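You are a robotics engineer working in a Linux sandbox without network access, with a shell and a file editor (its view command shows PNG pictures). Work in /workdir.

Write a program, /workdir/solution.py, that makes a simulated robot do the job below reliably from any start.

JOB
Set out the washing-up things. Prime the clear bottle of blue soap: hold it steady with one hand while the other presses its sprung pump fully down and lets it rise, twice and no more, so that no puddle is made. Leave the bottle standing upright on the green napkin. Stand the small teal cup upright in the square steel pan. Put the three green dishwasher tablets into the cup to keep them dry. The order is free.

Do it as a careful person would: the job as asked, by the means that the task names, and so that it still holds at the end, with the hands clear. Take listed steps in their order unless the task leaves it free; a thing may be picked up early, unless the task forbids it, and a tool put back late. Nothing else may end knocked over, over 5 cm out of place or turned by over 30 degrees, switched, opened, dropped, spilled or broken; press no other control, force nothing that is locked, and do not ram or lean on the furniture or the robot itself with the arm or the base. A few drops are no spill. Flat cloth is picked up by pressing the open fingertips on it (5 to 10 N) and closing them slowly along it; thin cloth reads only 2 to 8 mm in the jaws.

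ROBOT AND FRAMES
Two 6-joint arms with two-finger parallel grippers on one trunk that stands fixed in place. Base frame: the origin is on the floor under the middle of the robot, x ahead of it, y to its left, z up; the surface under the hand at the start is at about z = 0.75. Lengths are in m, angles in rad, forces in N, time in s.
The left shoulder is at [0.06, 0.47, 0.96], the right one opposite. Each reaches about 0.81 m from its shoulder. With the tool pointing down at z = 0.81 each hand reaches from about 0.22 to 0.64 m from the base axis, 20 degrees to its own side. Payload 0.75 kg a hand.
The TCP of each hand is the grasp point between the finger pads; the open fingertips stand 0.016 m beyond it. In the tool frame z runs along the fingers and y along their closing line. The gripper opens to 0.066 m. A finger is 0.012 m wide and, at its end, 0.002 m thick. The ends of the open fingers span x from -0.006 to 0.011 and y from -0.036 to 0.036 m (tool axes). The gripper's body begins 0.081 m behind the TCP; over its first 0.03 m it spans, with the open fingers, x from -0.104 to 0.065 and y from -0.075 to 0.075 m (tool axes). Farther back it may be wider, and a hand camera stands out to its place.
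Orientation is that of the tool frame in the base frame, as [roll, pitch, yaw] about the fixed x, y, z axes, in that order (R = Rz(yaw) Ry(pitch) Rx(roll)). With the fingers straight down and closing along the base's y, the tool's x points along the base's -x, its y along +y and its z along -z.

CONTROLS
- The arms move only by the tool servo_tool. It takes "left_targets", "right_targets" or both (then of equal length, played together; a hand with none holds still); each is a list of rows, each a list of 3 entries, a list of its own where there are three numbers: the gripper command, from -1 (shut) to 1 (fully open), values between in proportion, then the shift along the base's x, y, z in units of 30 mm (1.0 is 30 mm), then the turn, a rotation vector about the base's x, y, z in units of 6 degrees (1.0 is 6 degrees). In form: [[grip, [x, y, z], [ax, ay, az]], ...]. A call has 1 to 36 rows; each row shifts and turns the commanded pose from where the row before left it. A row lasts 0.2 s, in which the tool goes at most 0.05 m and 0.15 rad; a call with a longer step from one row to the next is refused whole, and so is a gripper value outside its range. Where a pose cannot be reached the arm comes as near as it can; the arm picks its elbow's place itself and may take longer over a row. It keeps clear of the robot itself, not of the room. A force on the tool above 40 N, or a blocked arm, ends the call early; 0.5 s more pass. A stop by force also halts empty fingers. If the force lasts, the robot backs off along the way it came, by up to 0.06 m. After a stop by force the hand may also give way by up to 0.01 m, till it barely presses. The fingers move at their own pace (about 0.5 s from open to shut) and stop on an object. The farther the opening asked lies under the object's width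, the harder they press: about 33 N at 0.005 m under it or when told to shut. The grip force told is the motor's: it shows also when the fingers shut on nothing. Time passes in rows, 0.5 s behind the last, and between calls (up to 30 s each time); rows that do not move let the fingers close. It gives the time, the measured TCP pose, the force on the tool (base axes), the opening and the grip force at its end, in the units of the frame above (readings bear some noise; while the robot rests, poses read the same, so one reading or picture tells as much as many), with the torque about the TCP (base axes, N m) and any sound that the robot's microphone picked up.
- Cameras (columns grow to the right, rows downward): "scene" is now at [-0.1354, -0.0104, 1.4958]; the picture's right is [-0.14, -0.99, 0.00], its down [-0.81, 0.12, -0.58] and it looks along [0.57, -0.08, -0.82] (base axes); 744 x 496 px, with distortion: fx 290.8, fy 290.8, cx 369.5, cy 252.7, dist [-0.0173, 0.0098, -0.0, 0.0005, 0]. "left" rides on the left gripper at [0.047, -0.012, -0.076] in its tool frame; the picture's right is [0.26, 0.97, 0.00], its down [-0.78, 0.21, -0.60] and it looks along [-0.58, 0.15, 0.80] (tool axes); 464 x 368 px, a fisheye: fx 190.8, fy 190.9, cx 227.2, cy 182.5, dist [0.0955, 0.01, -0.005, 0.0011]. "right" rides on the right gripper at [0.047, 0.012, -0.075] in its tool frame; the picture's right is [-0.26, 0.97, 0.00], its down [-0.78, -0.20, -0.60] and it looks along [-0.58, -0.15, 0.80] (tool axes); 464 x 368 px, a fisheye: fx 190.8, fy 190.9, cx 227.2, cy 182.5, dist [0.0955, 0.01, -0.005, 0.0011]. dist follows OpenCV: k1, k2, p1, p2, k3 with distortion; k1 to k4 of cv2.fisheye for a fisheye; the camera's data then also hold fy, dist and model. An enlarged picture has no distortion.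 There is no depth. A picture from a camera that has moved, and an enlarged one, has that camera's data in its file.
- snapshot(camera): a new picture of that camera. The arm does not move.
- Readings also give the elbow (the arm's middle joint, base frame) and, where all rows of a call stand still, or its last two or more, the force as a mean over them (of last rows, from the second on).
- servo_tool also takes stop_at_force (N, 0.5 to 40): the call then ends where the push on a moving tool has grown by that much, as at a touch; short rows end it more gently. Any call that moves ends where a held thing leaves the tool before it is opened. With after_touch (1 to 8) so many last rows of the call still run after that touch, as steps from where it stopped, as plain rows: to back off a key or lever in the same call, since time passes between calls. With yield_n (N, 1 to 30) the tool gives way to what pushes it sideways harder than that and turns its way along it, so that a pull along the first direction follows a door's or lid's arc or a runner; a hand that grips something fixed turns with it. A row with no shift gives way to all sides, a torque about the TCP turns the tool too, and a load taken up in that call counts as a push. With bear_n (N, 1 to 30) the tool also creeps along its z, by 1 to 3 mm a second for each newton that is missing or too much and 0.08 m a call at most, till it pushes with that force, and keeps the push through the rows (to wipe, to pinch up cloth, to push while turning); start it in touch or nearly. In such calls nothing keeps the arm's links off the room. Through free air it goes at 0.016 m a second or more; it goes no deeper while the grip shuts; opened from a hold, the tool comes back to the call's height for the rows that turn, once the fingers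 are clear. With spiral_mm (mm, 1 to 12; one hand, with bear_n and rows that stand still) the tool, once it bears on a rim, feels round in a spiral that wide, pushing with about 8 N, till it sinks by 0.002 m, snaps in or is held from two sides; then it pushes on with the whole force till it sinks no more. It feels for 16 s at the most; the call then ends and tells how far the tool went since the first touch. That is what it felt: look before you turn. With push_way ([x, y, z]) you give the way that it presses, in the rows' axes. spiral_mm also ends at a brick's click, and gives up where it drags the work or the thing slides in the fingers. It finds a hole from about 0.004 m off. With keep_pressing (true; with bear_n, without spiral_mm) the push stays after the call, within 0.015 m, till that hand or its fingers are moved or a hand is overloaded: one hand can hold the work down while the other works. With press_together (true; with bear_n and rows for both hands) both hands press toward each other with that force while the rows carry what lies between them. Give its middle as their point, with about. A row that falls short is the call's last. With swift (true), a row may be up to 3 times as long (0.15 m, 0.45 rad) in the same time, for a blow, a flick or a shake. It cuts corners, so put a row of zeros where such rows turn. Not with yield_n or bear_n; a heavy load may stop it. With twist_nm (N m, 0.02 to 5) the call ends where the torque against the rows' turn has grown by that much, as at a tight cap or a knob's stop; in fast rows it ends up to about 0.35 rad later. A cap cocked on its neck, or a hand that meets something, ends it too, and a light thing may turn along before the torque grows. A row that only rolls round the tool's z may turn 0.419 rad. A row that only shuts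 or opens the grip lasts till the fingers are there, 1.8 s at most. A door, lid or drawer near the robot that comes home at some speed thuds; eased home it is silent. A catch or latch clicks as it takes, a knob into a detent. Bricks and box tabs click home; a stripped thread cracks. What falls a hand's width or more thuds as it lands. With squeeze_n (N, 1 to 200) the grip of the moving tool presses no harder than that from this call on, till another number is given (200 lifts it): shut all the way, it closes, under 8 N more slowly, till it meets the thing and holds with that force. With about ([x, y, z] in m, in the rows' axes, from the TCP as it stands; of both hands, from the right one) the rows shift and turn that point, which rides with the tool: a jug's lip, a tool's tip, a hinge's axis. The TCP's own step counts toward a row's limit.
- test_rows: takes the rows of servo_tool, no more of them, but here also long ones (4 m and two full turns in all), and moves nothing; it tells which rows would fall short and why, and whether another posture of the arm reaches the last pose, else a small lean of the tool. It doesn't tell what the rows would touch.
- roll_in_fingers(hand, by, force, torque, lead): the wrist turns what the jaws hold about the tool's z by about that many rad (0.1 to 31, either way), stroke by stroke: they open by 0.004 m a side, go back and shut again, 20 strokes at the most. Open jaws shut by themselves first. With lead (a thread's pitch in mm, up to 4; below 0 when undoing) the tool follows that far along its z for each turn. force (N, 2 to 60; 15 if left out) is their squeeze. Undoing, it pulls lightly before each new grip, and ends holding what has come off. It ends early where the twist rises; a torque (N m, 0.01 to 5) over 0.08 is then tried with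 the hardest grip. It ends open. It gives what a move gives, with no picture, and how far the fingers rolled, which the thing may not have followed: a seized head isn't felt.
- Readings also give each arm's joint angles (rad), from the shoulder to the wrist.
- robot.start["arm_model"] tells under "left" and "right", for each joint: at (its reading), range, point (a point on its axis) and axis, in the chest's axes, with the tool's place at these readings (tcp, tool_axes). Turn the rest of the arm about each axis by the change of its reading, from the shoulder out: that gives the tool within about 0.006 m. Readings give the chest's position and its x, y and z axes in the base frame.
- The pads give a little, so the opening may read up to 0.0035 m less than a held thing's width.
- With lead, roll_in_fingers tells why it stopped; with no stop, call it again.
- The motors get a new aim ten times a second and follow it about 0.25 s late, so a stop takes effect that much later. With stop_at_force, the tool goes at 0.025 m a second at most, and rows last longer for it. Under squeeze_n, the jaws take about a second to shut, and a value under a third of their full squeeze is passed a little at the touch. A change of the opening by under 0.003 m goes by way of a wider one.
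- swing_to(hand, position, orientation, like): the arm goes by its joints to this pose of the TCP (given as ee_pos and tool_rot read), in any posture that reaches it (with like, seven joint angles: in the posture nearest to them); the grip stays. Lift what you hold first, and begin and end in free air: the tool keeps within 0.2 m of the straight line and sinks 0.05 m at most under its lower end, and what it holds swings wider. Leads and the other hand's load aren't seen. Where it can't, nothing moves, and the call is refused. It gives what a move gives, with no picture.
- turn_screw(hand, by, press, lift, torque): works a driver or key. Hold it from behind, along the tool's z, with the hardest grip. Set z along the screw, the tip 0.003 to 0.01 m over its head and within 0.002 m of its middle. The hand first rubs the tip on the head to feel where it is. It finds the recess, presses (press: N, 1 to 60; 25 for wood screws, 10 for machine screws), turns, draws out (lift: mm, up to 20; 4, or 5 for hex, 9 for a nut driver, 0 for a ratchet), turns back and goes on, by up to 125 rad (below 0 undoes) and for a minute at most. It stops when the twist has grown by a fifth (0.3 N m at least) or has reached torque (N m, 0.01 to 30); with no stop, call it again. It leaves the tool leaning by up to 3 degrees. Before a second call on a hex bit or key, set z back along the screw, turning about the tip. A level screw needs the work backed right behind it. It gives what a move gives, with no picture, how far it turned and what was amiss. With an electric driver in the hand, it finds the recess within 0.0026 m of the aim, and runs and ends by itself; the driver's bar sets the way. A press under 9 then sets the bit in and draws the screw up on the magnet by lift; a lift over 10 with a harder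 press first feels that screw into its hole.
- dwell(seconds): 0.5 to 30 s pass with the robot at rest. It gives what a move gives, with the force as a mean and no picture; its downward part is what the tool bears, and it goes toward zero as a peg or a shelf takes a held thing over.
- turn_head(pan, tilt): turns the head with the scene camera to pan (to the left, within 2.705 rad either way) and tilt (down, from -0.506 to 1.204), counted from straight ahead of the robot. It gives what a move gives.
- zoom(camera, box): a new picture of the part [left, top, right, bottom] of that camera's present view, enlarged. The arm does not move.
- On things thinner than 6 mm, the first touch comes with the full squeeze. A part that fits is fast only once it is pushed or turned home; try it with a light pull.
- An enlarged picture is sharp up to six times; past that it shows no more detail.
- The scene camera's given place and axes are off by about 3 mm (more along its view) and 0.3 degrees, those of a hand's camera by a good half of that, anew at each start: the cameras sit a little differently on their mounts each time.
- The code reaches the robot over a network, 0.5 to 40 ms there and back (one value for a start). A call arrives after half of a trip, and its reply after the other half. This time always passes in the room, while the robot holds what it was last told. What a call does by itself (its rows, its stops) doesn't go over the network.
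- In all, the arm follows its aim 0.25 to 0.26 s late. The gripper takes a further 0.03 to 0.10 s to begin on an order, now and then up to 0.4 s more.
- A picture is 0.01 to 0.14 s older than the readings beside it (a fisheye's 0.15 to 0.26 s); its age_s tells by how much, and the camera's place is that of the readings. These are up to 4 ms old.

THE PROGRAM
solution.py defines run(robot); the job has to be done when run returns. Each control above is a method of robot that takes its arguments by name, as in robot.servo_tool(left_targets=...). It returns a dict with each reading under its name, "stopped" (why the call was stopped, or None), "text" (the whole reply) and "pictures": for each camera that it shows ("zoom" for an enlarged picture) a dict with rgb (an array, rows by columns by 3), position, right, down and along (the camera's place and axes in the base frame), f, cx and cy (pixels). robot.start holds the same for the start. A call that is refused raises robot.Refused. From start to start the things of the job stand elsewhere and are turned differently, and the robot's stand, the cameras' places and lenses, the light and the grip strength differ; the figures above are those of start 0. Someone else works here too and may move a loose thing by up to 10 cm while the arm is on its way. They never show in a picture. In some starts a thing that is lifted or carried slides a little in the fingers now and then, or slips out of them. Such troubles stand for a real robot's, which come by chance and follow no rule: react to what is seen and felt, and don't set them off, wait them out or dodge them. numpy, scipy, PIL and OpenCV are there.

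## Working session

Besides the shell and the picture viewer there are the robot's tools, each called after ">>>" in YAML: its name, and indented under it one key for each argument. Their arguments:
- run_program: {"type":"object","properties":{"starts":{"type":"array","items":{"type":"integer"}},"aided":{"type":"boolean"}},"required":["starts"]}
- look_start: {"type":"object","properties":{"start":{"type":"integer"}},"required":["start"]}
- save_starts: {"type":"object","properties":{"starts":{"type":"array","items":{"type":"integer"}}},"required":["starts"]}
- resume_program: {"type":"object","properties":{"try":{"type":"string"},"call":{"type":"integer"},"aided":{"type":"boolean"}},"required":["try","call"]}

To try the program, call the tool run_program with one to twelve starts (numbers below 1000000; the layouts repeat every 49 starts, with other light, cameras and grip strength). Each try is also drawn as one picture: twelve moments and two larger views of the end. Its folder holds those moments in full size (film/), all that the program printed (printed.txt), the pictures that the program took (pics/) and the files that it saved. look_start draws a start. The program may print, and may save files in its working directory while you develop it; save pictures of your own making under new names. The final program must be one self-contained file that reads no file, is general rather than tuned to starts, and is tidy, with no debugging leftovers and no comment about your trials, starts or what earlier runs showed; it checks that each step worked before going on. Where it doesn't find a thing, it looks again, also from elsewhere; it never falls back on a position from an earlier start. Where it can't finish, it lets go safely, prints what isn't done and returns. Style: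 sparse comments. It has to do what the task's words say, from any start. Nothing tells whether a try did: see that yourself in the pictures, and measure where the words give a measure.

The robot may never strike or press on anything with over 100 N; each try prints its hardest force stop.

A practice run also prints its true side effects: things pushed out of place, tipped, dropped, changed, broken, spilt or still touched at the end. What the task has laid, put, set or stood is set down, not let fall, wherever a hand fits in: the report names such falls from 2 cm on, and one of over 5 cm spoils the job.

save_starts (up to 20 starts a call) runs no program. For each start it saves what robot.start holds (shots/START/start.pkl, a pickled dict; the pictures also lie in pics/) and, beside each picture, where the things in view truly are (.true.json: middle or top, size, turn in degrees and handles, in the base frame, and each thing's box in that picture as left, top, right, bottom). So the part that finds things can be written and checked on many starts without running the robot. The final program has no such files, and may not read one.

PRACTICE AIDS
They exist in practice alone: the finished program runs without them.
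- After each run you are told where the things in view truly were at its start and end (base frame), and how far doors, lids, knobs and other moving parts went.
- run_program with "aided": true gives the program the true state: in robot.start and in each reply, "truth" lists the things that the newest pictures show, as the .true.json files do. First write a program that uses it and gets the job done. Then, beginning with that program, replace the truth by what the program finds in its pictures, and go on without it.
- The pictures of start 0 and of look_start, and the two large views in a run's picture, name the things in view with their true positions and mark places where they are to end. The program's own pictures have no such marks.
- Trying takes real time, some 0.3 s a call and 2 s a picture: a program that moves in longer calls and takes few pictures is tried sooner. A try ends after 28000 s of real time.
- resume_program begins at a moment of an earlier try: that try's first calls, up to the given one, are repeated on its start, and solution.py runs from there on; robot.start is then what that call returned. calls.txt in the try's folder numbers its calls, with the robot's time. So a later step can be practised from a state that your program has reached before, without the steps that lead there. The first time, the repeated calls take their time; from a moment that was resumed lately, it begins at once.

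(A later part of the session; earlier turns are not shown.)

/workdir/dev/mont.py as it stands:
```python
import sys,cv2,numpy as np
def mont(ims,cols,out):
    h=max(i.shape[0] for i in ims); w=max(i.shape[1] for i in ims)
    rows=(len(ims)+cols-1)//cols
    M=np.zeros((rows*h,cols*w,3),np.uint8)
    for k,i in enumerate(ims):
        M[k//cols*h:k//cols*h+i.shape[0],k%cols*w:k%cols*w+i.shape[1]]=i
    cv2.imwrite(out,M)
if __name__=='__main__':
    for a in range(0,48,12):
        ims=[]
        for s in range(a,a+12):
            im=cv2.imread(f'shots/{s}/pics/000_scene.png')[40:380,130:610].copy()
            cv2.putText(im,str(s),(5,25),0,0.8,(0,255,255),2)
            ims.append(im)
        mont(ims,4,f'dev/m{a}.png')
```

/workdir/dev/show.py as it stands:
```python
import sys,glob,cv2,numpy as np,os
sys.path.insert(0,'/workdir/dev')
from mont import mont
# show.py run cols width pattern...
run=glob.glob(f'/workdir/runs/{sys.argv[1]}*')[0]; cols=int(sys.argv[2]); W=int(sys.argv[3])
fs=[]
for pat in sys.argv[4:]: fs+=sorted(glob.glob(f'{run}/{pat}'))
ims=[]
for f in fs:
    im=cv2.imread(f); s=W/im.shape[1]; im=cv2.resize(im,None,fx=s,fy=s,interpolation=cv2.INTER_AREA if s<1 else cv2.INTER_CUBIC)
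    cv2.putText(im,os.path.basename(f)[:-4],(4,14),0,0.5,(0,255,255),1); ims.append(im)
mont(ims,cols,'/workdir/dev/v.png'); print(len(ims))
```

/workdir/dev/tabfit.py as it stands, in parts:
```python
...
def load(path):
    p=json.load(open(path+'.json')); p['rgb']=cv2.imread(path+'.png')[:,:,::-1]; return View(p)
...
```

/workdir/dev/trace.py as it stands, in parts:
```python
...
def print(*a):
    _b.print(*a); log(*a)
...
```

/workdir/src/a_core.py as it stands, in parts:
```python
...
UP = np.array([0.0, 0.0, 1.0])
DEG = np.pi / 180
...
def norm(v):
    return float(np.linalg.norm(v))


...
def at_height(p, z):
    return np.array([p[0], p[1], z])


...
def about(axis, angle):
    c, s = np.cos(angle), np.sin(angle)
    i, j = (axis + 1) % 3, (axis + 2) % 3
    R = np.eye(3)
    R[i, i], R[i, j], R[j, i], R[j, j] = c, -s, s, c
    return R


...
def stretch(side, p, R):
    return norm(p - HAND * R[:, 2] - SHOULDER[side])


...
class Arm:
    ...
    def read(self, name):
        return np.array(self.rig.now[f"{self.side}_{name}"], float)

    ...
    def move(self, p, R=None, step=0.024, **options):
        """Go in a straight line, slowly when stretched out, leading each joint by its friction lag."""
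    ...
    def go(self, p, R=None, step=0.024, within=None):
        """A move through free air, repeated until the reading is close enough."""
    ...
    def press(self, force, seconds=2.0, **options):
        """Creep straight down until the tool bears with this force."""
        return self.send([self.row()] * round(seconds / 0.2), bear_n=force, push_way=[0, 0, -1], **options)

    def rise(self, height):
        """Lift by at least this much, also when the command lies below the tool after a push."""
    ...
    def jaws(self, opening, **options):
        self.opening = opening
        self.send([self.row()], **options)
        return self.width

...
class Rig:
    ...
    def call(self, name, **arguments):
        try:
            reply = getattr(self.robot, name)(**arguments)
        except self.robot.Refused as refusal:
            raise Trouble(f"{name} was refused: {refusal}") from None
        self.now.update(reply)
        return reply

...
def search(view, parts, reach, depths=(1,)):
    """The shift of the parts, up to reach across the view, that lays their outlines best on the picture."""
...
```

>>> resume_program:
  try: "037_start1045"
  call: 244
  aided: true

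```text
start 1045: the program ran to its end; ended at 259 s after 37 calls; force stops 0; side effects: none; picture: runs/040_start1045/film.png
truly, at the start (base frame, m): hand soap bottle middle [0.583, 0.059, 0.828], turned 178.0 degrees; hand soap pump middle [0.583, 0.063, 0.928], slid to -0.0 (shut 0.0, open 0.013); green napkin middle [0.52, -0.16, 0.75], its own corners [[0.647, 0.009, 0.75], [0.35, -0.033, 0.75], [0.392, -0.329, 0.75], [0.689, -0.288, 0.75]], 100% lying open; brush cup middle [0.4, 0.35, 0.788], turned 180.0 degrees; cakepan top [0.55, 0.24, 0.754], turned -180.0 degrees; dishwasher tablet middle [0.335, 0.228, 0.758], turned -85.0 degrees; dishwasher tablet middle [0.244, 0.117, 0.758], turned -74.0 degrees; dishwasher tablet middle [0.336, 0.082, 0.758], turned 96.0 degrees
truly, at the end (base frame, m): hand soap bottle middle [0.507, -0.157, 0.829], turned 97.0 degrees; hand soap pump middle [0.511, -0.156, 0.929], slid to -0.0 (shut 0.0, open 0.013); green napkin middle [0.527, -0.17, 0.751], its own corners [[0.643, -0.002, 0.75], [0.391, -0.043, 0.75], [0.391, -0.327, 0.75], [0.687, -0.294, 0.75]], 95% lying open; brush cup middle [0.4, 0.35, 0.788], turned 180.0 degrees; cakepan top [0.55, 0.24, 0.754], turned -180.0 degrees; dishwasher tablet middle [0.401, 0.348, 0.794], turned -18.0 degrees; bunch of keys middle [0.408, -0.184, 0.756], turned -153.0 degrees; cork coaster middle [0.8, -0.12, 0.753], turned -180.0 degrees; orange middle [0.784, 0.071, 0.793], turned -180.0 degrees; fruit bowl middle [0.82, 0.06, 0.788], turned -180.0 degrees; apple middle [0.856, 0.053, 0.793], turned 178.0 degrees; fork middle [0.93, -0.18, 0.756], turned 0.0 degrees; cake pan middle [0.55, 0.24, 0.772], turned -180.0 degrees
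truly, parts that move: hand soap pump slides from 0 (shut) to 13 (open) mm: -0 at the start, -0 to 0.1 on the way, -0 at the end
[{'name': 'green napkin', 'centre': [0.522, -0.163, 0.75], 'corners': [[0.39, -0.329, 0.75], [0.687, -0.294, 0.75], [0.652, 0.003, 0.75], [0.373, -0.03, 0.75]], 'top_z': 0.756, 'own_corners': [[0.652, 0.003, 0.75], [0.373, -0.03, 0.75], [0.39, -0.329, 0.75], [0.687, -0.294, 0.75]], 'lies_open': 1.0}]
0 254.40 bot [ 528. -168.] t0 y92.0 nap [ 522. -163.] 1.0 [ 529.9 -167.3  925.7] [3.9 2.5 3.8]
17 254.40 bot [ 512. -159.] t1 y93.0 nap [ 527. -170.] 0.95 [ 529.9 -167.3  925.7] [3.9 2.5 3.8]
18 254.40 bot [ 507. -157.] t0 y97.0 nap [ 527. -170.] 0.95 [ 529.9 -167.3  925.7] [3.9 2.5 3.8]
```

```bash
cd /workdir; awk '/^PRIME/{f=1} f&&/^CARRY/{g=1} g' runs/037_start1007/trace.txt | grep -E "CARRY|jaws|press|HOVER| go" | sed -n '1,16p' | cut -c1-120; grep -n '"size"' -m3 shots/0/pics/000_scene.true.json; python - <<'E'
import json
print([t for t in json.load(open('/workdir/shots/0/pics/000_scene.true.json'))['things'] if 'napkin' in t['name']])
E
```

```text
CARRY t=237 call 229 the bottle right lift 0.025 to [ 513.8 -155.4] turn -7
 r jaws[0.06] c230 p [ 281.5 -399.6 1092.1] w 60.1 g 0.1 F [ 2.8  0.9 -5.5] | 
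 r go c232 off [-1.   0.8 -1.8] w 60.1 | 
 r go c234 off [-1.8 -0.9  0.1] w 60.1 | 
 r go c236 off [ 0.3 -0.8  0.4] w 60.1 | 
 r go c238 off [ 1.1 -1.  -0.6] w 60.1 | 
 r go c240 off [-0.   0.8  1.1] w 60.1 | 
 r jaws[0.0] c242 p [ 320.  -110.2  929.7] w 38.1 g 33.0 F [2.6 4.2 8.2] | 
 r go c244 off [-0.3 -0.2 -0.1] w 38.1 | 
  HOVER off [-0.3 -0.2 -0.1] stretch 0.433 dt 1.6
 r go c246 off [ 0.5 -0.9 -4.7] w 38.1 | 
  HOVER off [ 0.5 -0.9 -4.7] stretch 0.556 dt 3.3
 r go c249 off [0.8 0.1 0.5] w 38.1 | 
  HOVER off [0.8 0.1 0.5] stretch 0.530 dt 4.1
 r press[2.0, 2.6] c252 p [ 522.4 -156.1  930.2] w 38.1 g 32.6 F [1.9 3.9 7.1] | 
 r jaws[0.06] c253 p [ 523.  -156.6  930. ] w 60.1 g 0.0 F [6.7 6.8 5.9] | 
1:{"time_s": 0.0, "things": [{"name": "hand soap bottle", "centre": [0.389, -0.027, 0.828], "size": [0.078, 0.078, 0.157], "yaw": 178.0, "tilt": 0, "foot_top_z": [0.75, 0.907], "box": [335, 215, 364, 263]}, {"name": "hand soap pump", "centre": [0.389, -0.023, 0.928], "handles": [[0.389, -0.027, 0.944]], "moves": "slides", "axis": [0.0, 0.0, -1.0], "now": -0.0, "shut_open": [0.0, 0.013], "box": [324, 205, 356, 223]}, {"name": "green napkin", "centre": [0.52, -0.26, 0.75], "corners": [[0.392, -0.43, 0.75], [0.689, -0.388, 0.75], [0.647, -0.091, 0.75], [0.35, -0.133, 0.75]], "top_z": 0.753, "own_corners": [[0.647, -0.091, 0.75], [0.35, -0.133, 0.75], [0.392, -0.43, 0.75], [0.689, -0.388, 0.75]], "lies_open": 1.0, "box": [361, 179, 473, 259]}, {"name": "brush cup", "centre": [0.4, 0.25, 0.788], "size": [0.064, 0.061, 0.075], "yaw": 180.0, "tilt": 0, "foot_top_z": [0.75, 0.825], "box": [242, 238, 271, 269]}, {"name": "cakepan", "top": [0.55, 0.14, 0.754], "size": [0.194, 0.194], "yaw": 180.0}, {"name": "dishwasher tablet", "centre": [0.396, 0.129, 0.758], "size": [0.036, 0.026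, 0.016], "yaw": -81.0, "tilt": 0, "foot_top_z": [0.75, 0.766], "box": [294, 250, 307, 262]}, {"name": "dishwasher tablet", "centre": [0.312, 0.131, 0.758], "size": [0.036, 0.026, 0.016], "yaw": -93.0, "tilt": 0, "foot_top_z": [0.75, 0.766], "box": [293, 275, 307, 285]}, {"name": "dishwasher tablet", "centre": [0.299, 0.016, 0.758], "size": [0.036, 0.026, 0.016], "yaw": -5.0, "tilt": 0, "foot_top_z": [0.75, 0.766], "box": [335, 272, 344, 285]}, {"name": "cake pan", "centre": [0.55, 0.14, 0.772], "size": [0.2, 0.2, 0.045], "yaw": 180.0, "tilt": 0, "foot_top_z": [0.75, 0.795], "box": [260, 187, 329, 246]}, {"name": "bunch of keys", "centre": [0.4, -0.28, 0.754], "size": [0.07, 0.064, 0.007], "yaw": -150.0, "tilt": 4, "foot_top_z": [0.748, 0.76], "box": [420, 233, 442, 252]}]}
[{'name': 'green napkin', 'centre': [0.52, -0.26, 0.75], 'corners': [[0.392, -0.43, 0.75], [0.689, -0.388, 0.75], [0.647, -0.091, 0.75], [0.35, -0.133, 0.75]], 'top_z': 0.753, 'own_corners': [[0.647, -0.091, 0.75], [0.35, -0.133, 0.75], [0.392, -0.43, 0.75], [0.689, -0.388, 0.75]], 'lies_open': 1.0, 'box': [361, 179, 473, 259]}]
```

```bash
cd /workdir; cat > dev/e21.py <<'E'

np.set_printoptions(precision=1,suppress=True)
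class R2(Rig):
    def __init__(s, robot):
        s.robot=robot; s.start=robot.start; s.now=dict(robot.start); s.left,s.right=Arm(s,'left'),Arm(s,'right')
def state(rig):
    T={t['name']:t for t in rig.now.get('truth',[])}
    if 'hand soap bottle' not in T or 'green napkin' not in T:
        rig.call('snapshot',camera='scene'); T={t['name']:t for t in rig.now.get('truth',[])}
    return T['hand soap bottle'],T['green napkin']
def run(robot):
    rig=R2(robot); a=rig.right; a.opening=0; rng=np.random.default_rng(SEED)
    rig.call('dwell',seconds=0.5); b,n=state(rig); R=a.R
    A=about(2,8*DEG); mid=np.array(n['centre']); out=open('pops.txt','w')
    for k in range(COUNT):
        b,n=state(rig); off=at_height(a.p-b['centre'],0); zt=a.p[2]-(b['foot_top_z'][0]-0.75)
        while True:
            d=PLACE(rng,k); p=at_height(mid+A@d,zt)+off
            if stretch('right',p,R)<0.565 and norm(d[:2]-[-0.122,-0.003])>0.08: break
        a.go(p+0.025*UP,R,step=0.02); a.move(p+0.008*UP,R,step=0.01); a.press(2,2.6); a.jaws(0.06)
        b0,n0=state(rig); rig.call('dwell',seconds=4); rig.call('snapshot',camera='scene'); b1,n1=state(rig)
        jump=np.array(b1['centre'])-b0['centre']; dn=np.abs(np.array(n1['own_corners'])-n0['own_corners']).max()
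        u=(np.array(b0['centre'])-n0['centre'])@A*1e3
        out.write('%d %.0f %.0f jump %.0f nap %.0f open %.2f top %.0f tilt %s\n'%(k,u[0],u[1],norm(jump)*1e3,dn*1e3,n1['lies_open'],(n1['top_z']-0.75)*1e3,b1['tilt'])); out.flush()
        if b1['tilt']>5 or n1['lies_open']<0.9 or norm(jump)>0.03: break
        if norm(jump)>0.003:
            p=a.p; a.rise(0.045); a.go(p+at_height(jump,0.045),R); a.go(p+at_height(jump,0.002),R,step=0.008)
        a.jaws(0.0)
        if a.width<0.03: break
        a.rise(0.02); a.go(a.p+0.002*UP,R)
    print(open('pops.txt').read())
E
cat src/a_core.py src/b_plan.py src/c_see.py src/d_job.py dev/e21.py > solution.py; cat >> solution.py <<'E'
SEED,COUNT=1,40
def PLACE(rng,k): return np.array([rng.uniform(-0.07,0.07),rng.uniform(-0.08,0.08),0])
E
```

```text
(no output)
```

>>> resume_program:
  try: "037_start1007"
  call: 250
  aided: true

```text
start 1007: the program ran to its end; ended at 392 s after 78 calls; force stops 0; side effects: none; picture: runs/041_start1007/film.png
truly, at the start (base frame, m): hand soap bottle middle [0.527, 0.064, 0.828], turned 173.0 degrees; hand soap pump middle [0.528, 0.068, 0.928], slid to -0.0 (shut 0.0, open 0.013); green napkin middle [0.52, -0.16, 0.75], its own corners [[0.647, 0.009, 0.75], [0.35, -0.033, 0.75], [0.392, -0.33, 0.75], [0.689, -0.288, 0.75]], 100% lying open; brush cup middle [0.4, 0.35, 0.788], turned 180.0 degrees; cakepan top [0.55, 0.24, 0.754], turned 180.0 degrees; dishwasher tablet middle [0.415, 0.232, 0.758], turned -28.0 degrees; dishwasher tablet middle [0.267, 0.114, 0.758], turned 49.0 degrees; dishwasher tablet middle [0.346, 0.109, 0.758], turned -130.0 degrees; bunch of keys middle [0.4, -0.18, 0.754], turned -150.0 degrees; cake pan middle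 [0.55, 0.24, 0.772], turned 180.0 degrees
truly, at the end (base frame, m): hand soap bottle middle [0.494, -0.169, 0.829], turned 101.0 degrees; hand soap pump middle [0.498, -0.169, 0.929], slid to -0.0 (shut 0.0, open 0.013); green napkin middle [0.525, -0.168, 0.751], its own corners [[0.635, 0.002, 0.765], [0.395, -0.058, 0.75], [0.39, -0.323, 0.75], [0.682, -0.29, 0.75]], 88% lying open; brush cup middle [0.401, 0.351, 0.788], turned 180.0 degrees; cakepan top [0.55, 0.24, 0.754], turned 180.0 degrees; dishwasher tablet middle [0.399, 0.354, 0.794], turned -14.0 degrees; dishwasher tablet middle [0.399, 0.352, 0.762], turned 163.0 degrees; dishwasher tablet middle [0.399, 0.353, 0.778], turned -15.0 degrees; bunch of keys middle [0.412, -0.177, 0.754], turned -156.0 degrees; cork coaster middle [0.8, -0.12, 0.753], turned 180.0 degrees; orange middle [0.784, 0.071, 0.793], turned -180.0 degrees; fruit bowl middle [0.82, 0.06, 0.788], turned 180.0 degrees; apple middle [0.856, 0.053, 0.793], turned 178.0 degrees; cake pan middle [0.55, 0.24, 0.772], turned 180.0 degrees
truly, parts that move: hand soap pump slides from 0 (shut) to 13 (open) mm: -0 at the start, -0 to 13 on the way, -0 at the end
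0 -1 72 jump 0 nap 0 open 1.00 top 3 tilt 0
1 -51 73 jump 0 nap 0 open 0.98 top 19 tilt 0
2 -25 -11 jump 0 nap 0 open 0.98 top 20 tilt 0
3 45 -10 jump 0 nap 0 open 0.98 top 20 tilt 0
4 6 -77 jump 0 nap 0 open 0.98 top 20 tilt 0
5 31 11 jump 0 nap 0 open 0.98 top 20 tilt 0
6 -27 54 jump 1 nap 0 open 0.94 top 16 tilt 0
7 -31 3 jump 0 nap 0 open 0.88 top 16 tilt 0
```

```bash
cd /workdir; ls runs/041_start1007/ runs/041_start1007/pics | head -30; ls runs/041_start1007/pics | wc -l; ls runs/041_start1007/film
```

```text
runs/041_start1007/:
calls.txt
film
film.png
pics
pops.txt
printed.txt
solution.py

runs/041_start1007/pics:
280_zoom.json
280_zoom.png
288_scene.json
288_scene.png
299_scene.json
299_scene.png
310_scene.json
310_scene.png
321_scene.json
321_scene.png
332_scene.json
332_scene.png
343_scene.json
343_scene.png
353_scene.json
353_scene.png
363_scene.json
363_scene.png
18
00_0s.png
01_30s.png
02_59s.png
03_89s.png
04_114s.png
05_150s.png
06_178s.png
07_222s.png
08_273s.png
09_307s.png
10_343s.png
11_392s.png
```

```bash
cd /workdir; python - <<'E'
import cv2,sys
sys.path.insert(0,'dev')
from mont import mont
ims=[]
for n in (288,299,310,343,353,363):
    im=cv2.imread(f'runs/041_start1007/pics/{n}_scene.png')[130:290,330:530]; ims.append(cv2.resize(im,None,fx=2.5,fy=2.5,interpolation=cv2.INTER_CUBIC))
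mont(ims,3,'dev/v.png')
E
sed -n '250,275p' runs/041_start1007/calls.txt | tr '\n' ';'
```

```text
250 258.7 s zoom;251 259.8 s dwell;252 262.5 s servo_tool;253 264.6 s servo_tool;254 267.8 s servo_tool;255 268.7 s servo_tool;256 273.2 s dwell;257 273.2 s snapshot;258 274.7 s servo_tool;259 275.8 s servo_tool;260 277.0 s servo_tool;261 278.5 s servo_tool;262 282.2 s servo_tool;263 283.1 s servo_tool;264 286.3 s servo_tool;265 287.2 s servo_tool;266 291.7 s dwell;267 291.7 s snapshot;268 293.2 s servo_tool;269 294.3 s servo_tool;270 295.4 s servo_tool;271 296.2 s servo_tool;272 297.7 s servo_tool;273 298.6 s servo_tool;274 301.8 s servo_tool;275 302.7 s servo_tool;
```

View /workdir/dev/v.png

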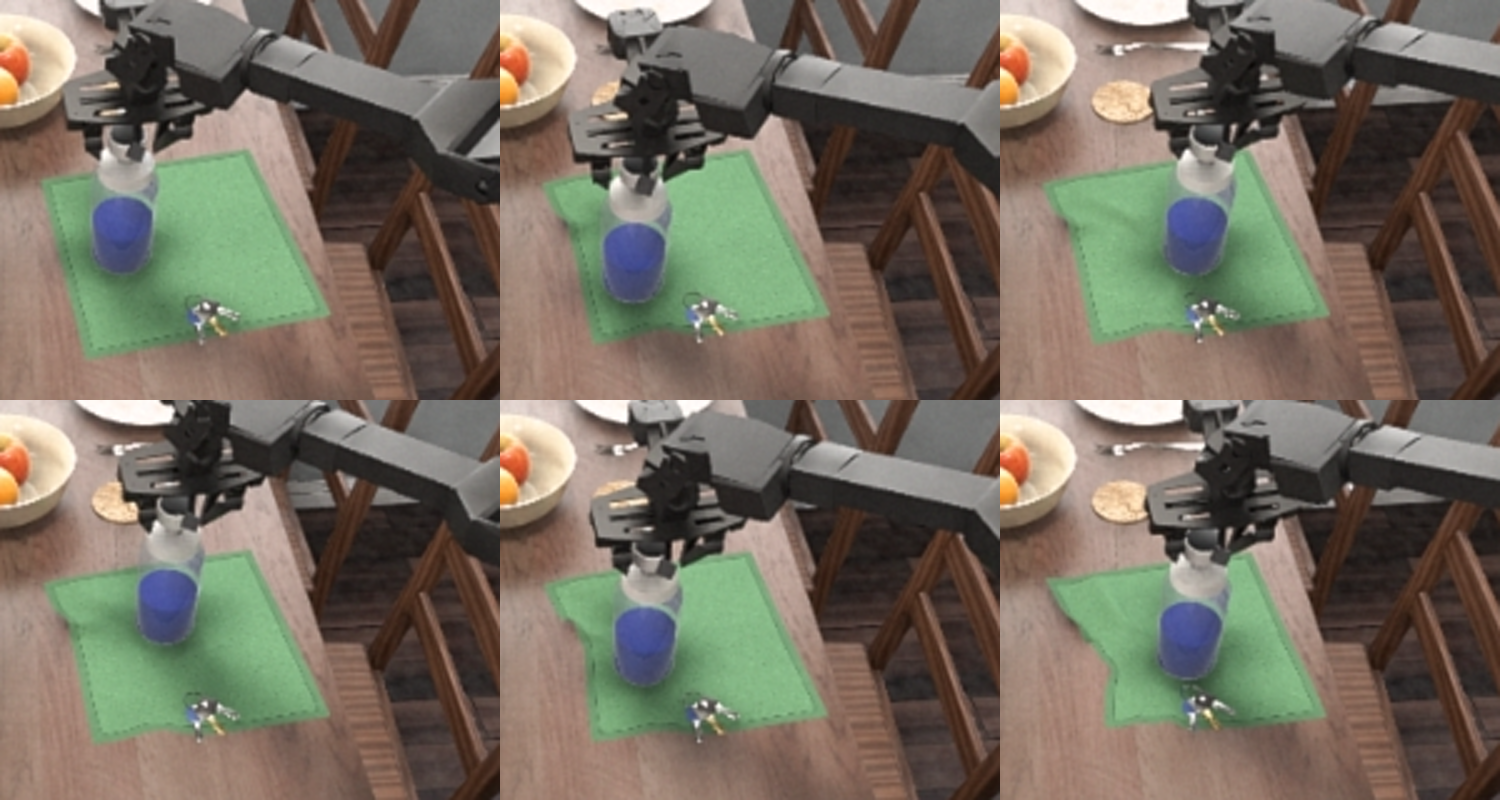

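```bash
cd /workdir; cat > dev/e21.py <<'E'

np.set_printoptions(precision=1,suppress=True)
class R2(Rig):
    def __init__(s, robot):
        s.robot=robot; s.start=robot.start; s.now=dict(robot.start); s.left,s.right=Arm(s,'left'),Arm(s,'right')
def state(rig):
    T={t['name']:t for t in rig.now.get('truth',[])}
    if 'hand soap bottle' not in T or 'green napkin' not in T:
        rig.call('snapshot',camera='scene'); T={t['name']:t for t in rig.now.get('truth',[])}
    return T['hand soap bottle'],T['green napkin']
def run(robot):
    rig=R2(robot); a=rig.right; a.opening=0; rng=np.random.default_rng(SEED)
    rig.call('dwell',seconds=0.5); b,n=state(rig); R=a.R
    A=about(2,8*DEG); mid=np.array(n['centre']); out=open('pops.txt','w'); last=[n]
    def mark(tag):
        b,n=state(rig); d=max(np.abs(np.array(n['own_corners'])-last[0]['own_corners']).max(),norm(np.array(n['centre'])-last[0]['centre'])); last[0]=n
        if d>0.0025: out.write(' [%s %.0f o%.2f]'%(tag,d*1e3,n['lies_open']))
    for k in range(COUNT):
        b,n=state(rig); off=at_height(a.p-b['centre'],0); zt=a.p[2]-(b['foot_top_z'][0]-0.75)
        while True:
            d=PLACE(rng,k); p=at_height(np.array(n['centre'])+A@d,zt)+off
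            if stretch('right',p,R)<0.565 and norm(d[:2]-[-0.122,-0.003])>0.08: break
        a.go(p+0.02*UP,R,step=0.02); a.move(p+0.008*UP,R,step=0.01); mark('go'); a.press(2,2.0); mark('press'); a.jaws(0.05); mark('open')
        b0,n0=state(rig); rig.call('dwell',seconds=2.8); mark('WAIT'); b1,n1=state(rig)
        jump=np.array(b1['centre'])-b0['centre']
        u=(np.array(b0['centre'])-n0['centre'])@A*1e3
        out.write(' (%.0f,%.0f)j%.0f;'%(u[0],u[1],norm(jump)*1e3)); out.flush()
        if b1['tilt']>5 or n1['lies_open']<0.9 or norm(jump)>0.03: break
        if norm(jump)>0.003:
            a.jaws(0.06); p=a.p; a.rise(0.045); a.go(p+at_height(jump,0.045),R); a.go(p+at_height(jump,0.002),R,step=0.008)
        a.jaws(0.0); mark('shut')
        if a.width<0.03: break
        a.rise(0.02); mark('lift')
    out.close(); print(open('pops.txt').read())
E
cat src/a_core.py src/b_plan.py src/c_see.py src/d_job.py dev/e21.py > solution.py; cat >> solution.py <<'E'
SEED,COUNT=1,14
def PLACE(rng,k): return np.array([rng.uniform(-0.006,0.006),rng.uniform(-0.006,0.006),0])
E
```

```text
(no output)
```

>>> resume_program:
  try: "037_start1007"
  call: 250
  aided: true

```text
start 1007: the program ran to its end; ended at 403 s after 94 calls; force stops 0; side effects: hand soap pump is still touched; picture: runs/042_start1007/film.png
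truly, at the start (base frame, m): hand soap bottle middle [0.527, 0.064, 0.828], turned 173.0 degrees; hand soap pump middle [0.528, 0.068, 0.928], slid to -0.0 (shut 0.0, open 0.013); green napkin middle [0.52, -0.16, 0.75], its own corners [[0.647, 0.009, 0.75], [0.35, -0.033, 0.75], [0.392, -0.33, 0.75], [0.689, -0.288, 0.75]], 100% lying open; brush cup middle [0.4, 0.35, 0.788], turned 180.0 degrees; cakepan top [0.55, 0.24, 0.754], turned 180.0 degrees; dishwasher tablet middle [0.415, 0.232, 0.758], turned -28.0 degrees; dishwasher tablet middle [0.267, 0.114, 0.758], turned 49.0 degrees; dishwasher tablet middle [0.346, 0.109, 0.758], turned -130.0 degrees; bunch of keys middle [0.4, -0.18, 0.754], turned -150.0 degrees; cake pan middle [0.55, 0.24, 0.772], turned 180.0 degrees
truly, at the end (base frame, m): hand soap bottle middle [0.529, -0.168, 0.829], turned 85.0 degrees; hand soap pump middle [0.532, -0.168, 0.929], slid to -0.0 (shut 0.0, open 0.013); green napkin middle [0.533, -0.175, 0.751], its own corners [[0.639, -0.012, 0.75], [0.399, -0.059, 0.75], [0.395, -0.319, 0.75], [0.687, -0.291, 0.75]], 84% lying open; brush cup middle [0.401, 0.351, 0.788], turned 180.0 degrees; cakepan top [0.55, 0.24, 0.754], turned 180.0 degrees; dishwasher tablet middle [0.399, 0.354, 0.794], turned -14.0 degrees; bunch of keys middle [0.42, -0.181, 0.755], turned -161.0 degrees; cork coaster middle [0.8, -0.12, 0.753], turned 180.0 degrees; orange middle [0.784, 0.071, 0.793], turned -180.0 degrees; fruit bowl middle [0.82, 0.06, 0.788], turned 180.0 degrees; apple middle [0.856, 0.053, 0.793], turned 178.0 degrees; fork middle [0.93, -0.18, 0.756], turned 0.0 degrees
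truly, parts that move: hand soap pump slides from 0 (shut) to 13 (open) mm: -0 at the start, -0 to 2.3 on the way, -0 at the end
 (2,4)j0; (-1,6)j0; (1,-0)j0; (4,-3)j0; (7,-7)j0; (1,-4)j0; [press 12 o1.00] (-5,9)j0; (3,1)j0; (-2,-1)j0; (-3,-3)j0; [shut 8 o0.94] (6,-3)j0; [shut 29 o0.84] (-3,7)j0;
```

```bash
cd /workdir; cat > dev/t12.py <<'E'
import glob,re,numpy as np
POP='024_202 025_256 033_312 033_331 034_272 034_331 035_349 037_1013 037_1045'.split()
rows=[]
for f in sorted(glob.glob('/workdir/runs/0[23]*/trace.txt')):
    L=open(f).read().splitlines(); name=f[14:-10].replace('start','')
    idx=[i for i,l in enumerate(L) if l.startswith('CARRY') and 'the bottle' in l]
    pr=[i for i,l in enumerate(L) if l.startswith('PRIME')]
    if not idx or not pr or idx[-1]<pr[-1]: continue
    T='\n'.join(L[idx[-1]:])
    fin=re.search(r'FINAL bot err \[(.*?)\] q \S+ pitch (\d+)',T); g=lambda k: re.search(r'\w %s.*? p \[(.*?)\] w (\S+) g (\S+) F \[(.*?)\]'%k,T)
    p=g(r'press\['); o=g(r'jaws\[0.06\] c\d+ p \[ ?[456]'.split(' p ')[0]) ; s=g(r'jaws\[0.0\]')
    o=re.search(r'press\[.*\n.*jaws\[0.06\].*? p \[(.*?)\] w (\S+) g (\S+) F \[(.*?)\]',T)
    to=re.search(r'to \[(.*?)\] turn (\S+)',L[idx[-1]])
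    if not (fin and p and o): continue
    v=lambda m,i: np.array(m.group(i).split(),float)
    rows.append((name in POP,'%-9s to %s zerr %4.1f pitch %s zgrip %.1f zpress %.1f dopen %s F %s g %s'%(name,np.round(v(to,1),-1),v(fin,1)[2],fin.group(2),v(s,1)[2],v(p,1)[2],np.round(v(o,1)-v(p,1),1),v(p,4),p.group(3))))
for pop,r in sorted(rows,key=lambda r:not r[0]): print('POP' if pop else '   ',re.sub(' +',' ',r))
E
python dev/t12.py
```

```text
POP 024_202 to [ 570. -210.] zerr -0.4 pitch 72 zgrip 924.0 zpress 925.1 dopen [ 0.4 -0.9 0.5] F [9.3 4.4 9.7] g 33.2
POP 025_256 to [ 520. -200.] zerr -0.7 pitch 69 zgrip 929.2 zpress 928.6 dopen [-0.5 0.4 0.2] F [-4.5 -1.9 2.7] g 33.2
POP 033_312 to [ 520. -260.] zerr 0.8 pitch 80 zgrip 925.3 zpress 925.6 dopen [ 0. -0.2 -1.3] F [5.4 2.6 6.3] g 30.7
POP 033_331 to [ 620. -260.] zerr -2.6 pitch 52 zgrip 921.3 zpress 924.5 dopen [ 0. 0. -0.3] F [6.6 1.6 4.3] g 21.2
POP 034_272 to [ 510. -160.] zerr -0.1 pitch 68 zgrip 928.2 zpress 927.9 dopen [ 0.7 -0.4 -0.8] F [5.4 4.9 4.4] g 28.0
POP 034_331 to [ 620. -260.] zerr -2.3 pitch 52 zgrip 920.9 zpress 924.1 dopen [ 0.7 -0.1 -0.4] F [1.5 1.4 4. ] g 20.8
POP 035_349 to [ 570. -210.] zerr -1.6 pitch 72 zgrip 923.5 zpress 925.3 dopen [ 0.4 -0.1 0.5] F [9.4 3.7 9.4] g 32.8
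POP 037_1013 to [ 620. -250.] zerr -2.2 pitch 53 zgrip 920.3 zpress 921.7 dopen [0. 0.1 0.1] F [0.6 0. 2.9] g 33.4
POP 037_1045 to [ 530. -170.] zerr -2.6 pitch 70 zgrip 926.3 zpress 926.2 dopen [-0.1 0. -0.3] F [2.1 0.4 4. ] g 28.7
    024_200 to [ 520. -260.] zerr -2.2 pitch 80 zgrip 924.9 zpress 925.3 dopen [0.2 0. 0.7] F [ 1.6 -0.5 9. ] g 22.6
    024_205 to [ 570. -260.] zerr -2.5 pitch 83 zgrip 922.9 zpress 923.8 dopen [ 0.4 -2.3 0.3] F [6.6 2.9 7.3] g 32.4
    025_251 to [ 570. -210.] zerr -0.8 pitch 72 zgrip 923.9 zpress 925.4 dopen [0.1 0.2 0.1] F [4. 1.3 4.9] g 21.9
    025_261 to [ 520. -160.] zerr -1.5 pitch 79 zgrip 925.4 zpress 925.1 dopen [ 0.1 0.1 -0.6] F [21.3 14.5 5. ] g 27.6
    025_271 to [ 570. -260.] zerr -0.4 pitch 79 zgrip 926.4 zpress 925.7 dopen [0.2 0.8 0.2] F [4.4 3.4 5.1] g 32.8
    029_248 to [ 520. -270.] zerr -0.2 pitch 77 zgrip 929.2 zpress 928.9 dopen [-0.1 0. -0.3] F [5.2 2.1 5.9] g 33.0
    029_249 to [ 520. -260.] zerr -1.2 pitch 80 zgrip 927.0 zpress 928.4 dopen [ 0.1 -0.1 0.1] F [3. 0.2 5.9] g 33.3
    029_265 to [ 520. -210.] zerr -1.5 pitch 81 zgrip 928.9 zpress 929.4 dopen [ 0.1 -0.4 -0.3] F [-1.9 -1.5 2. ] g 29.7
    029_272 to [ 510. -160.] zerr -2.6 pitch 77 zgrip 926.1 zpress 927.0 dopen [-0.1 -0.1 -0.3] F [4. 4.1 3.7] g 27.5
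    029_275 to [ 570. -210.] zerr -0.2 pitch 69 zgrip 929.3 zpress 929.4 dopen [-0.4 0.5 -0.3] F [8.6 1.4 7.7] g 24.7
    029_278 to [ 620. -260.] zerr -0.1 pitch 63 zgrip 917.8 zpress 918.2 dopen [ 0. 0. -0.1] F [1. 1.1 3.3] g 25.8
    029_282 to [ 620. -260.] zerr -1.7 pitch 62 zgrip 923.5 zpress 925.9 dopen [-0.1 0. -0.2] F [9.1 2.3 4.8] g 20.0
    029_286 to [ 520. -250.] zerr -0.1 pitch 72 zgrip 924.0 zpress 925.4 dopen [ 0. 0.2 -0.1] F [5.1 0.5 6.5] g 27.4
    033_295 to [ 510. -260.] zerr -0.2 pitch 82 zgrip 926.5 zpress 927.0 dopen [-0.1 0.1 -0.2] F [7.7 2.4 6.3] g 32.9
    033_310 to [ 520. -160.] zerr -0.0 pitch 70 zgrip 928.1 zpress 927.5 dopen [-0.7 0.1 0. ] F [2.6 1.6 4.3] g 32.9
    033_321 to [ 520. -160.] zerr 0.7 pitch 68 zgrip 930.9 zpress 932.3 dopen [-0.3 -0.1 -1.5] F [4.4 2.4 4.4] g 21.7
    033_327 to [ 620. -250.] zerr 0.4 pitch 52 zgrip 921.8 zpress 923.4 dopen [-0.1 -0.3 -0.4] F [3.2 0.4 4.2] g 33.6
    034_309 to [ 520. -270.] zerr -0.8 pitch 82 zgrip 926.9 zpress 926.5 dopen [ 0.3 0.1 -0.2] F [9.1 2.1 7.7] g 32.6
    034_321 to [ 520. -160.] zerr 0.1 pitch 68 zgrip 928.0 zpress 928.9 dopen [-0.5 0.2 -0.2] F [-0.8 -1.5 3.6] g 21.7
    035_272 to [ 490. -160.] zerr -1.2 pitch 77 zgrip 926.4 zpress 927.1 dopen [ 0. -0.1 -0.1] F [-4.3 -2.5 2.3] g 28.0
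    035_380 to [ 620. -260.] zerr 3.2 pitch 52 zgrip 925.3 zpress 934.1 dopen [ 0.2 -0.6 -0.5] F [-0.9 -0.4 2.7] g 32.1
    036_272 to [ 510. -160.] zerr -0.6 pitch 68 zgrip 927.9 zpress 928.9 dopen [ 0.7 -0.4 0. ] F [2. 1.7 5.5] g 27.7
    037_1007 to [ 510. -160.] zerr -0.2 pitch 68 zgrip 929.7 zpress 930.2 dopen [ 0.6 -0.5 -0.2] F [1.9 3.9 7.1] g 32.6
    037_1010 to [ 580. -200.] zerr -2.7 pitch 59 zgrip 930.6 zpress 929.7 dopen [ 0.2 0. -0.1] F [4.1 0.7 5.6] g 33.1
    037_1017 to [ 620. -260.] zerr 2.8 pitch 62 zgrip 924.5 zpress 930.0 dopen [-1. -0.6 -0.6] F [-2.2 -0.5 3.5] g 33.5
    037_1044 to [ 520. -260.] zerr -0.9 pitch 82 zgrip 926.0 zpress 926.4 dopen [0. 0.2 0. ] F [ 1.6 -0.4 4.1] g 33.0
```

```bash
cd /workdir; sed -i "s/a.jaws(0.05); mark('open')/a.jaws(0.06); mark('open')/; s/n1\['lies_open'\]<0.9/n1['lies_open']<0.8/" dev/e21.py; cat src/a_core.py src/b_plan.py src/c_see.py src/d_job.py dev/e21.py > solution.py; cat >> solution.py <<'E'
SEED,COUNT=2,14
def PLACE(rng,k): return np.array([rng.uniform(-0.006,0.006),rng.uniform(-0.006,0.006),0])
E
```

```text
(no output)
```

>>> resume_program:
  try: "037_start1045"
  call: 242
  aided: true

```text
start 1045: the program ran to its end; ended at 337 s after 59 calls; force stops 0; side effects: hand soap pump is still touched; picture: runs/043_start1045/film.png
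truly, at the start (base frame, m): hand soap bottle middle [0.583, 0.059, 0.828], turned 178.0 degrees; hand soap pump middle [0.583, 0.063, 0.928], slid to -0.0 (shut 0.0, open 0.013); green napkin middle [0.52, -0.16, 0.75], its own corners [[0.647, 0.009, 0.75], [0.35, -0.033, 0.75], [0.392, -0.329, 0.75], [0.689, -0.288, 0.75]], 100% lying open; brush cup middle [0.4, 0.35, 0.788], turned 180.0 degrees; cakepan top [0.55, 0.24, 0.754], turned -180.0 degrees; dishwasher tablet middle [0.335, 0.228, 0.758], turned -85.0 degrees; dishwasher tablet middle [0.244, 0.117, 0.758], turned -74.0 degrees; dishwasher tablet middle [0.336, 0.082, 0.758], turned 96.0 degrees
truly, at the end (base frame, m): hand soap bottle middle [0.527, -0.158, 0.836], turned 109.0 degrees; hand soap pump middle [0.535, -0.183, 0.933], slid to -0.0 (shut 0.0, open 0.013); green napkin middle [0.529, -0.166, 0.751], its own corners [[0.648, -0.01, 0.75], [0.391, -0.042, 0.75], [0.402, -0.318, 0.75], [0.684, -0.288, 0.75]], 88% lying open; brush cup middle [0.4, 0.35, 0.788], turned 180.0 degrees; cakepan top [0.55, 0.24, 0.754], turned -180.0 degrees; dishwasher tablet middle [0.401, 0.348, 0.794], turned -18.0 degrees; dishwasher tablet middle [0.399, 0.348, 0.762], turned -29.0 degrees; dishwasher tablet middle [0.399, 0.352, 0.778], turned 162.0 degrees; bunch of keys middle [0.409, -0.183, 0.754], turned -152.0 degrees; cork coaster middle [0.8, -0.12, 0.753], turned -180.0 degrees; orange middle [0.784, 0.071, 0.793], turned -180.0 degrees; fruit bowl middle [0.82, 0.06, 0.788], turned -180.0 degrees; apple middle [0.856, 0.053, 0.793], turned 178.0 degrees; fork middle [0.93, -0.18, 0.756], turned 0.0 degrees
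truly, parts that move: hand soap pump slides from 0 (shut) to 13 (open) mm: -0 at the start, -0 to 13 on the way, -0 at the end
 (-1,-3)j0; (8,-4)j0; [press 5 o1.00] (11,7)j0; [shut 14 o0.93] (-1,-7)j0; (-0,-2)j0; [WAIT 13 o0.88] (3,-6)j15; (-1,8)j0;
```

```bash
cd /workdir; cat src/a_core.py src/b_plan.py src/c_see.py src/d_job.py > solution.py; python - <<'E'
s=open('/workdir/dev/e21.py').read()
s=s[:s.index('def run(')]+'''
def run(robot):
    rig=R2(robot); a=rig.right; a.opening=0; rng=np.random.default_rng(5)
    rig.call('dwell',seconds=0.5); b,n=state(rig); R=a.R; out=open('pops.txt','w'); last=[b,n]
    def mark(tag):
        b,n=state(rig); d=max(np.abs(np.array(n['own_corners'])-last[1]['own_corners']).max(),norm(np.array(n['centre'])-last[1]['centre']))
        j=norm(np.array(b['centre'])-last[0]['centre']); last[:]=b,n
        if d>0.0025: out.write(' [%s %.0f j%.0f o%.2f]'%(tag,d*1e3,j*1e3,n['lies_open']))
        return b['tilt']>5
    p=a.p-(b['foot_top_z'][0]-0.75)*UP
    a.move(p+0.008*UP,R,step=0.01); a.press(2,2.0); mark('press')
    for i in range(12):
        rig.call('dwell',seconds=4.5); mark('held%d'%i)
    a.jaws(0.06); mark('open')
    for i in range(12):
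        rig.call('dwell',seconds=4.5)
        if mark('free%d'%i): break
    out.close(); print(open('pops.txt').read())
'''
open('/workdir/solution.py','a').write(s)
E
```

```text
(no output)
```

>>> resume_program:
  try: "037_start1045"
  call: 242
  aided: true

```text
start 1045: the program ran to its end; ended at 375 s after 28 calls; force stops 0; side effects: hand soap is still touched; hand soap pump is still touched; picture: runs/044_start1045/film.png
truly, at the start (base frame, m): hand soap bottle middle [0.583, 0.059, 0.828], turned 178.0 degrees; hand soap pump middle [0.583, 0.063, 0.928], slid to -0.0 (shut 0.0, open 0.013); green napkin middle [0.52, -0.16, 0.75], its own corners [[0.647, 0.009, 0.75], [0.35, -0.033, 0.75], [0.392, -0.329, 0.75], [0.689, -0.288, 0.75]], 100% lying open; brush cup middle [0.4, 0.35, 0.788], turned 180.0 degrees; cakepan top [0.55, 0.24, 0.754], turned -180.0 degrees; dishwasher tablet middle [0.335, 0.228, 0.758], turned -85.0 degrees; dishwasher tablet middle [0.244, 0.117, 0.758], turned -74.0 degrees; dishwasher tablet middle [0.336, 0.082, 0.758], turned 96.0 degrees
truly, at the end (base frame, m): hand soap bottle middle [0.538, -0.178, 0.829], turned 80.0 degrees; hand soap pump middle [0.542, -0.178, 0.929], slid to -0.0 (shut 0.0, open 0.013); green napkin middle [0.513, -0.153, 0.751], its own corners [[0.657, -0.004, 0.75], [0.378, -0.033, 0.75], [0.403, -0.319, 0.75], [0.639, -0.28, 0.75]], 85% lying open; brush cup middle [0.4, 0.35, 0.788], turned 180.0 degrees; cakepan top [0.55, 0.24, 0.754], turned -180.0 degrees; dishwasher tablet middle [0.401, 0.348, 0.794], turned -18.0 degrees; bunch of keys middle [0.411, -0.179, 0.754], turned -153.0 degrees; cork coaster middle [0.8, -0.12, 0.753],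 turned -180.0 degrees; orange middle [0.784, 0.071, 0.793], turned -180.0 degrees; fruit bowl middle [0.82, 0.06, 0.788], turned -180.0 degrees; apple middle [0.856, 0.053, 0.793], turned 178.0 degrees; fork middle [0.93, -0.18, 0.756], turned 0.0 degrees; cake pan middle [0.55, 0.24, 0.772], turned -180.0 degrees
truly, parts that move: hand soap pump slides from 0 (shut) to 13 (open) mm: -0 at the start, -0 to 0.1 on the way, -0 at the end
 [held3 5 j2 o1.00] [open 49 j16 o0.85]
```

```bash
cd /workdir; for f in runs/0{29,3}*/trace.txt; do awk -v n=$f '/ go c/{go=$0} /press\[10\]/{s=$1; getline; sub(/.*off/,"",go); sub(/ w .*/,"",go); sub(/.*tips/,""); sub(/Fh.*/,""); print substr(n,6,13), s, $0, "lastgo", go}' $f; done | sed 's/ \+/ /g' | sort -k2,2 | awk '$2=="l"'; ls runs/037_start1017/pics | sed -n '1,200p' | grep png | tr '\n' ' ' | cut -c1-900
```

```text
029_start248/ l [-2.1 -4. 18.6] lastgo [ 0.2 -0.7 1.4]
029_start249/ l [ 0.9 3. 19. ] lastgo [-0.6 -0.9 1.4]
029_start278/ l [-1.7 1.7 19.7] lastgo [-0.1 -0.1 1.3]
029_start282/ l [ 0.7 3. 19.7] lastgo [ 1.6 -0.7 2. ]
029_start286/ l [ 1.2 1.3 19. ] lastgo [ 0.3 -0.7 2.3]
033_start295/ l [ 0.1 -4. 19. ] lastgo [ 0.6 -0.6 1.7]
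033_start312/ l [-2.3 0.7 19.5] lastgo [-1. 0.3 1.8]
033_start327/ l [-1.5 1.4 20.2] lastgo [-0. 0.3 2.3]
033_start331/ l [-0.2 1.4 19.4] lastgo [0.6 0. 1.4]
034_start309/ l [ 0.1 -1.1 19.2] lastgo [-0.5 -0.8 2.7]
034_start331/ l [-1.4 1.5 19.5] lastgo [0.9 0.2 1.5]
035_start349/ l [-1.5 -3. 19.1] lastgo [-0.1 -1.4 1.9]
035_start380/ l [ 0.3 0.9 19.8] lastgo [ 0.1 -0.8 2.7]
037_start1010 l [-1.7 3.1 19. ] lastgo [1.1 0.4 0.5]
037_start1013 l [-1.4 -0.1 19.3] lastgo [-0.5 -1. 1. ]
037_start1017 l [-0.4 0.3 24.2] lastgo [ 1.2 -1. 9. ]
037_start1017 l [-4.1 4.8 23.9] lastgo [1.3 0.5 1.7]
037_start1044 l [ 0.5 -1.4 18.9] lastgo [ 0.2 -1. 1.3]
000_left.png 000_right.png 000_scene.png 003_zoom.png 004_zoom.png 005_zoom.png 010_zoom.png 012_zoom.png 014_zoom.png 017_zoom.png 019_zoom.png 023_zoom.png 028_zoom.png 030_zoom.png 032_zoom.png 034_zoom.png 037_zoom.png 044_zoom.png 050_zoom.png 053_zoom.png 055_zoom.png 057_zoom.png 059_zoom.png 065_zoom.png 069_zoom.png 071_zoom.png 074_zoom.png 076_zoom.png 078_zoom.png 091_zoom.png 097_zoom.png 100_zoom.png 102_zoom.png 104_zoom.png 106_zoom.png 112_zoom.png 117_zoom.png 119_zoom.png 122_zoom.png 124_zoom.png 126_zoom.png 133_zoom.png 139_zoom.png 141_zoom.png 144_zoom.png 146_zoom.png 148_zoom.png 150_zoom.png 152_zoom.png 156_zoom.png 161_zoom.png 163_zoom.png 174_zoom.png 180_zoom.png 182_zoom.png 184_zoom.png 186_zoom.png 188_zoom.png 193_zoom.png 195_zoom.png 197_zoom.png 207_zoom.png 212_zoom.png 214_zoom.png 216_zoom.png 218_zoom.png 220_zoom.png 225_zoom.png 227_zoom.png 2
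```

```bash
cd /workdir; ls runs/037_start1017/pics | grep png | sed -n '68,84p' | tr '\n' ' '; python dev/show.py 037_start1017 4 400 'd061*' 'pics/24[0-9]_zoom.png' 'pics/23[0-9]_zoom.png'; awk '/^PRIME/{n++} n==2' runs/037_start1017/trace.txt | head -22 | cut -c1-110
```

```text
225_zoom.png 227_zoom.png 229_zoom.png 238_zoom.png 244_zoom.png 246_zoom.png 248_zoom.png 250_zoom.png 253_zoom.png 255_zoom.png 257_zoom.png 268_zoom.png 274_zoom.png 276_zoom.png 278_zoom.png 280_zoom.png 282_zoom.png 5
PRIME t=257 call 237 
 r jaws[0.0] c238 p [ 280.7 -399.8 1095.8] w 0.0 g 23.0 F [2.7 1.  0.7] | 
 l jaws[0.06] c239 p [ 282.8  398.1 1094.5] w 60.0 g 0.0 F [ 9.2 -4.8  4.1] | 
 l go c242 off [-1.1  1.6 -3.4] w 60.0 | 
  d063 see bot jump [17.9  5.8  8.2] lean/yaw [-2.4  0.7  0. ] q 0.83
 l go c244 off [-0.4 -1.   2.1] w 60.0 | 
  d064 see bot jump [4.8 1.2 5.2] lean/yaw [-2.8  0.5  0. ] q 0.87
 l go c246 off [ 0.8 -0.2 -2.2] w 60.0 | 
  d065 see bot jump [-5.9 -6.6 -6.7] lean/yaw [-2.3  0.5 -0. ] q 0.83
 l go c248 off [-0.1 -0.2 -1.4] w 60.0 | 
  d066 see bot jump [-5.   2.  -1.4] lean/yaw [-2.1  0.8  0. ] q 0.82
 l go c250 off [ 0.  -0.6  0.2] w 60.0 | 
  d067 see bot jump [4.6 2.6 0.7] lean/yaw [-2.1  0.9  0. ] q 0.77
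 l go c252 off [-0.4  1.7 -0.5] w 60.0 | 
  d068 see bot jump [3.4 5.3 1.3] lean/yaw [-2.3  1.  -0. ] q 0.76
 l go c254 off [ 0.2 -2.2  4.2] w 60.0 | 
  d069 see bot jump [-1.2 -4.   3.5] lean/yaw [-2.6  0.5  0. ] q 0.80
 l go c256 off [1.3 0.5 1.7] w 60.0 | 
  FINAL bot err [ 0.9 -3.5  6.8] q 0.80 pitch 24 stretch 0.542
 l press[10] c258 p [505.3 -55.2 926.9] w 60.0 g 0.0 F [-2.5  3.  13. ] | 
  pump depth -1.4 tips [-4.1  4.8 23.9] Fh [-2.5  3.  13. ] 
Looking again: the bottle is not held.
```

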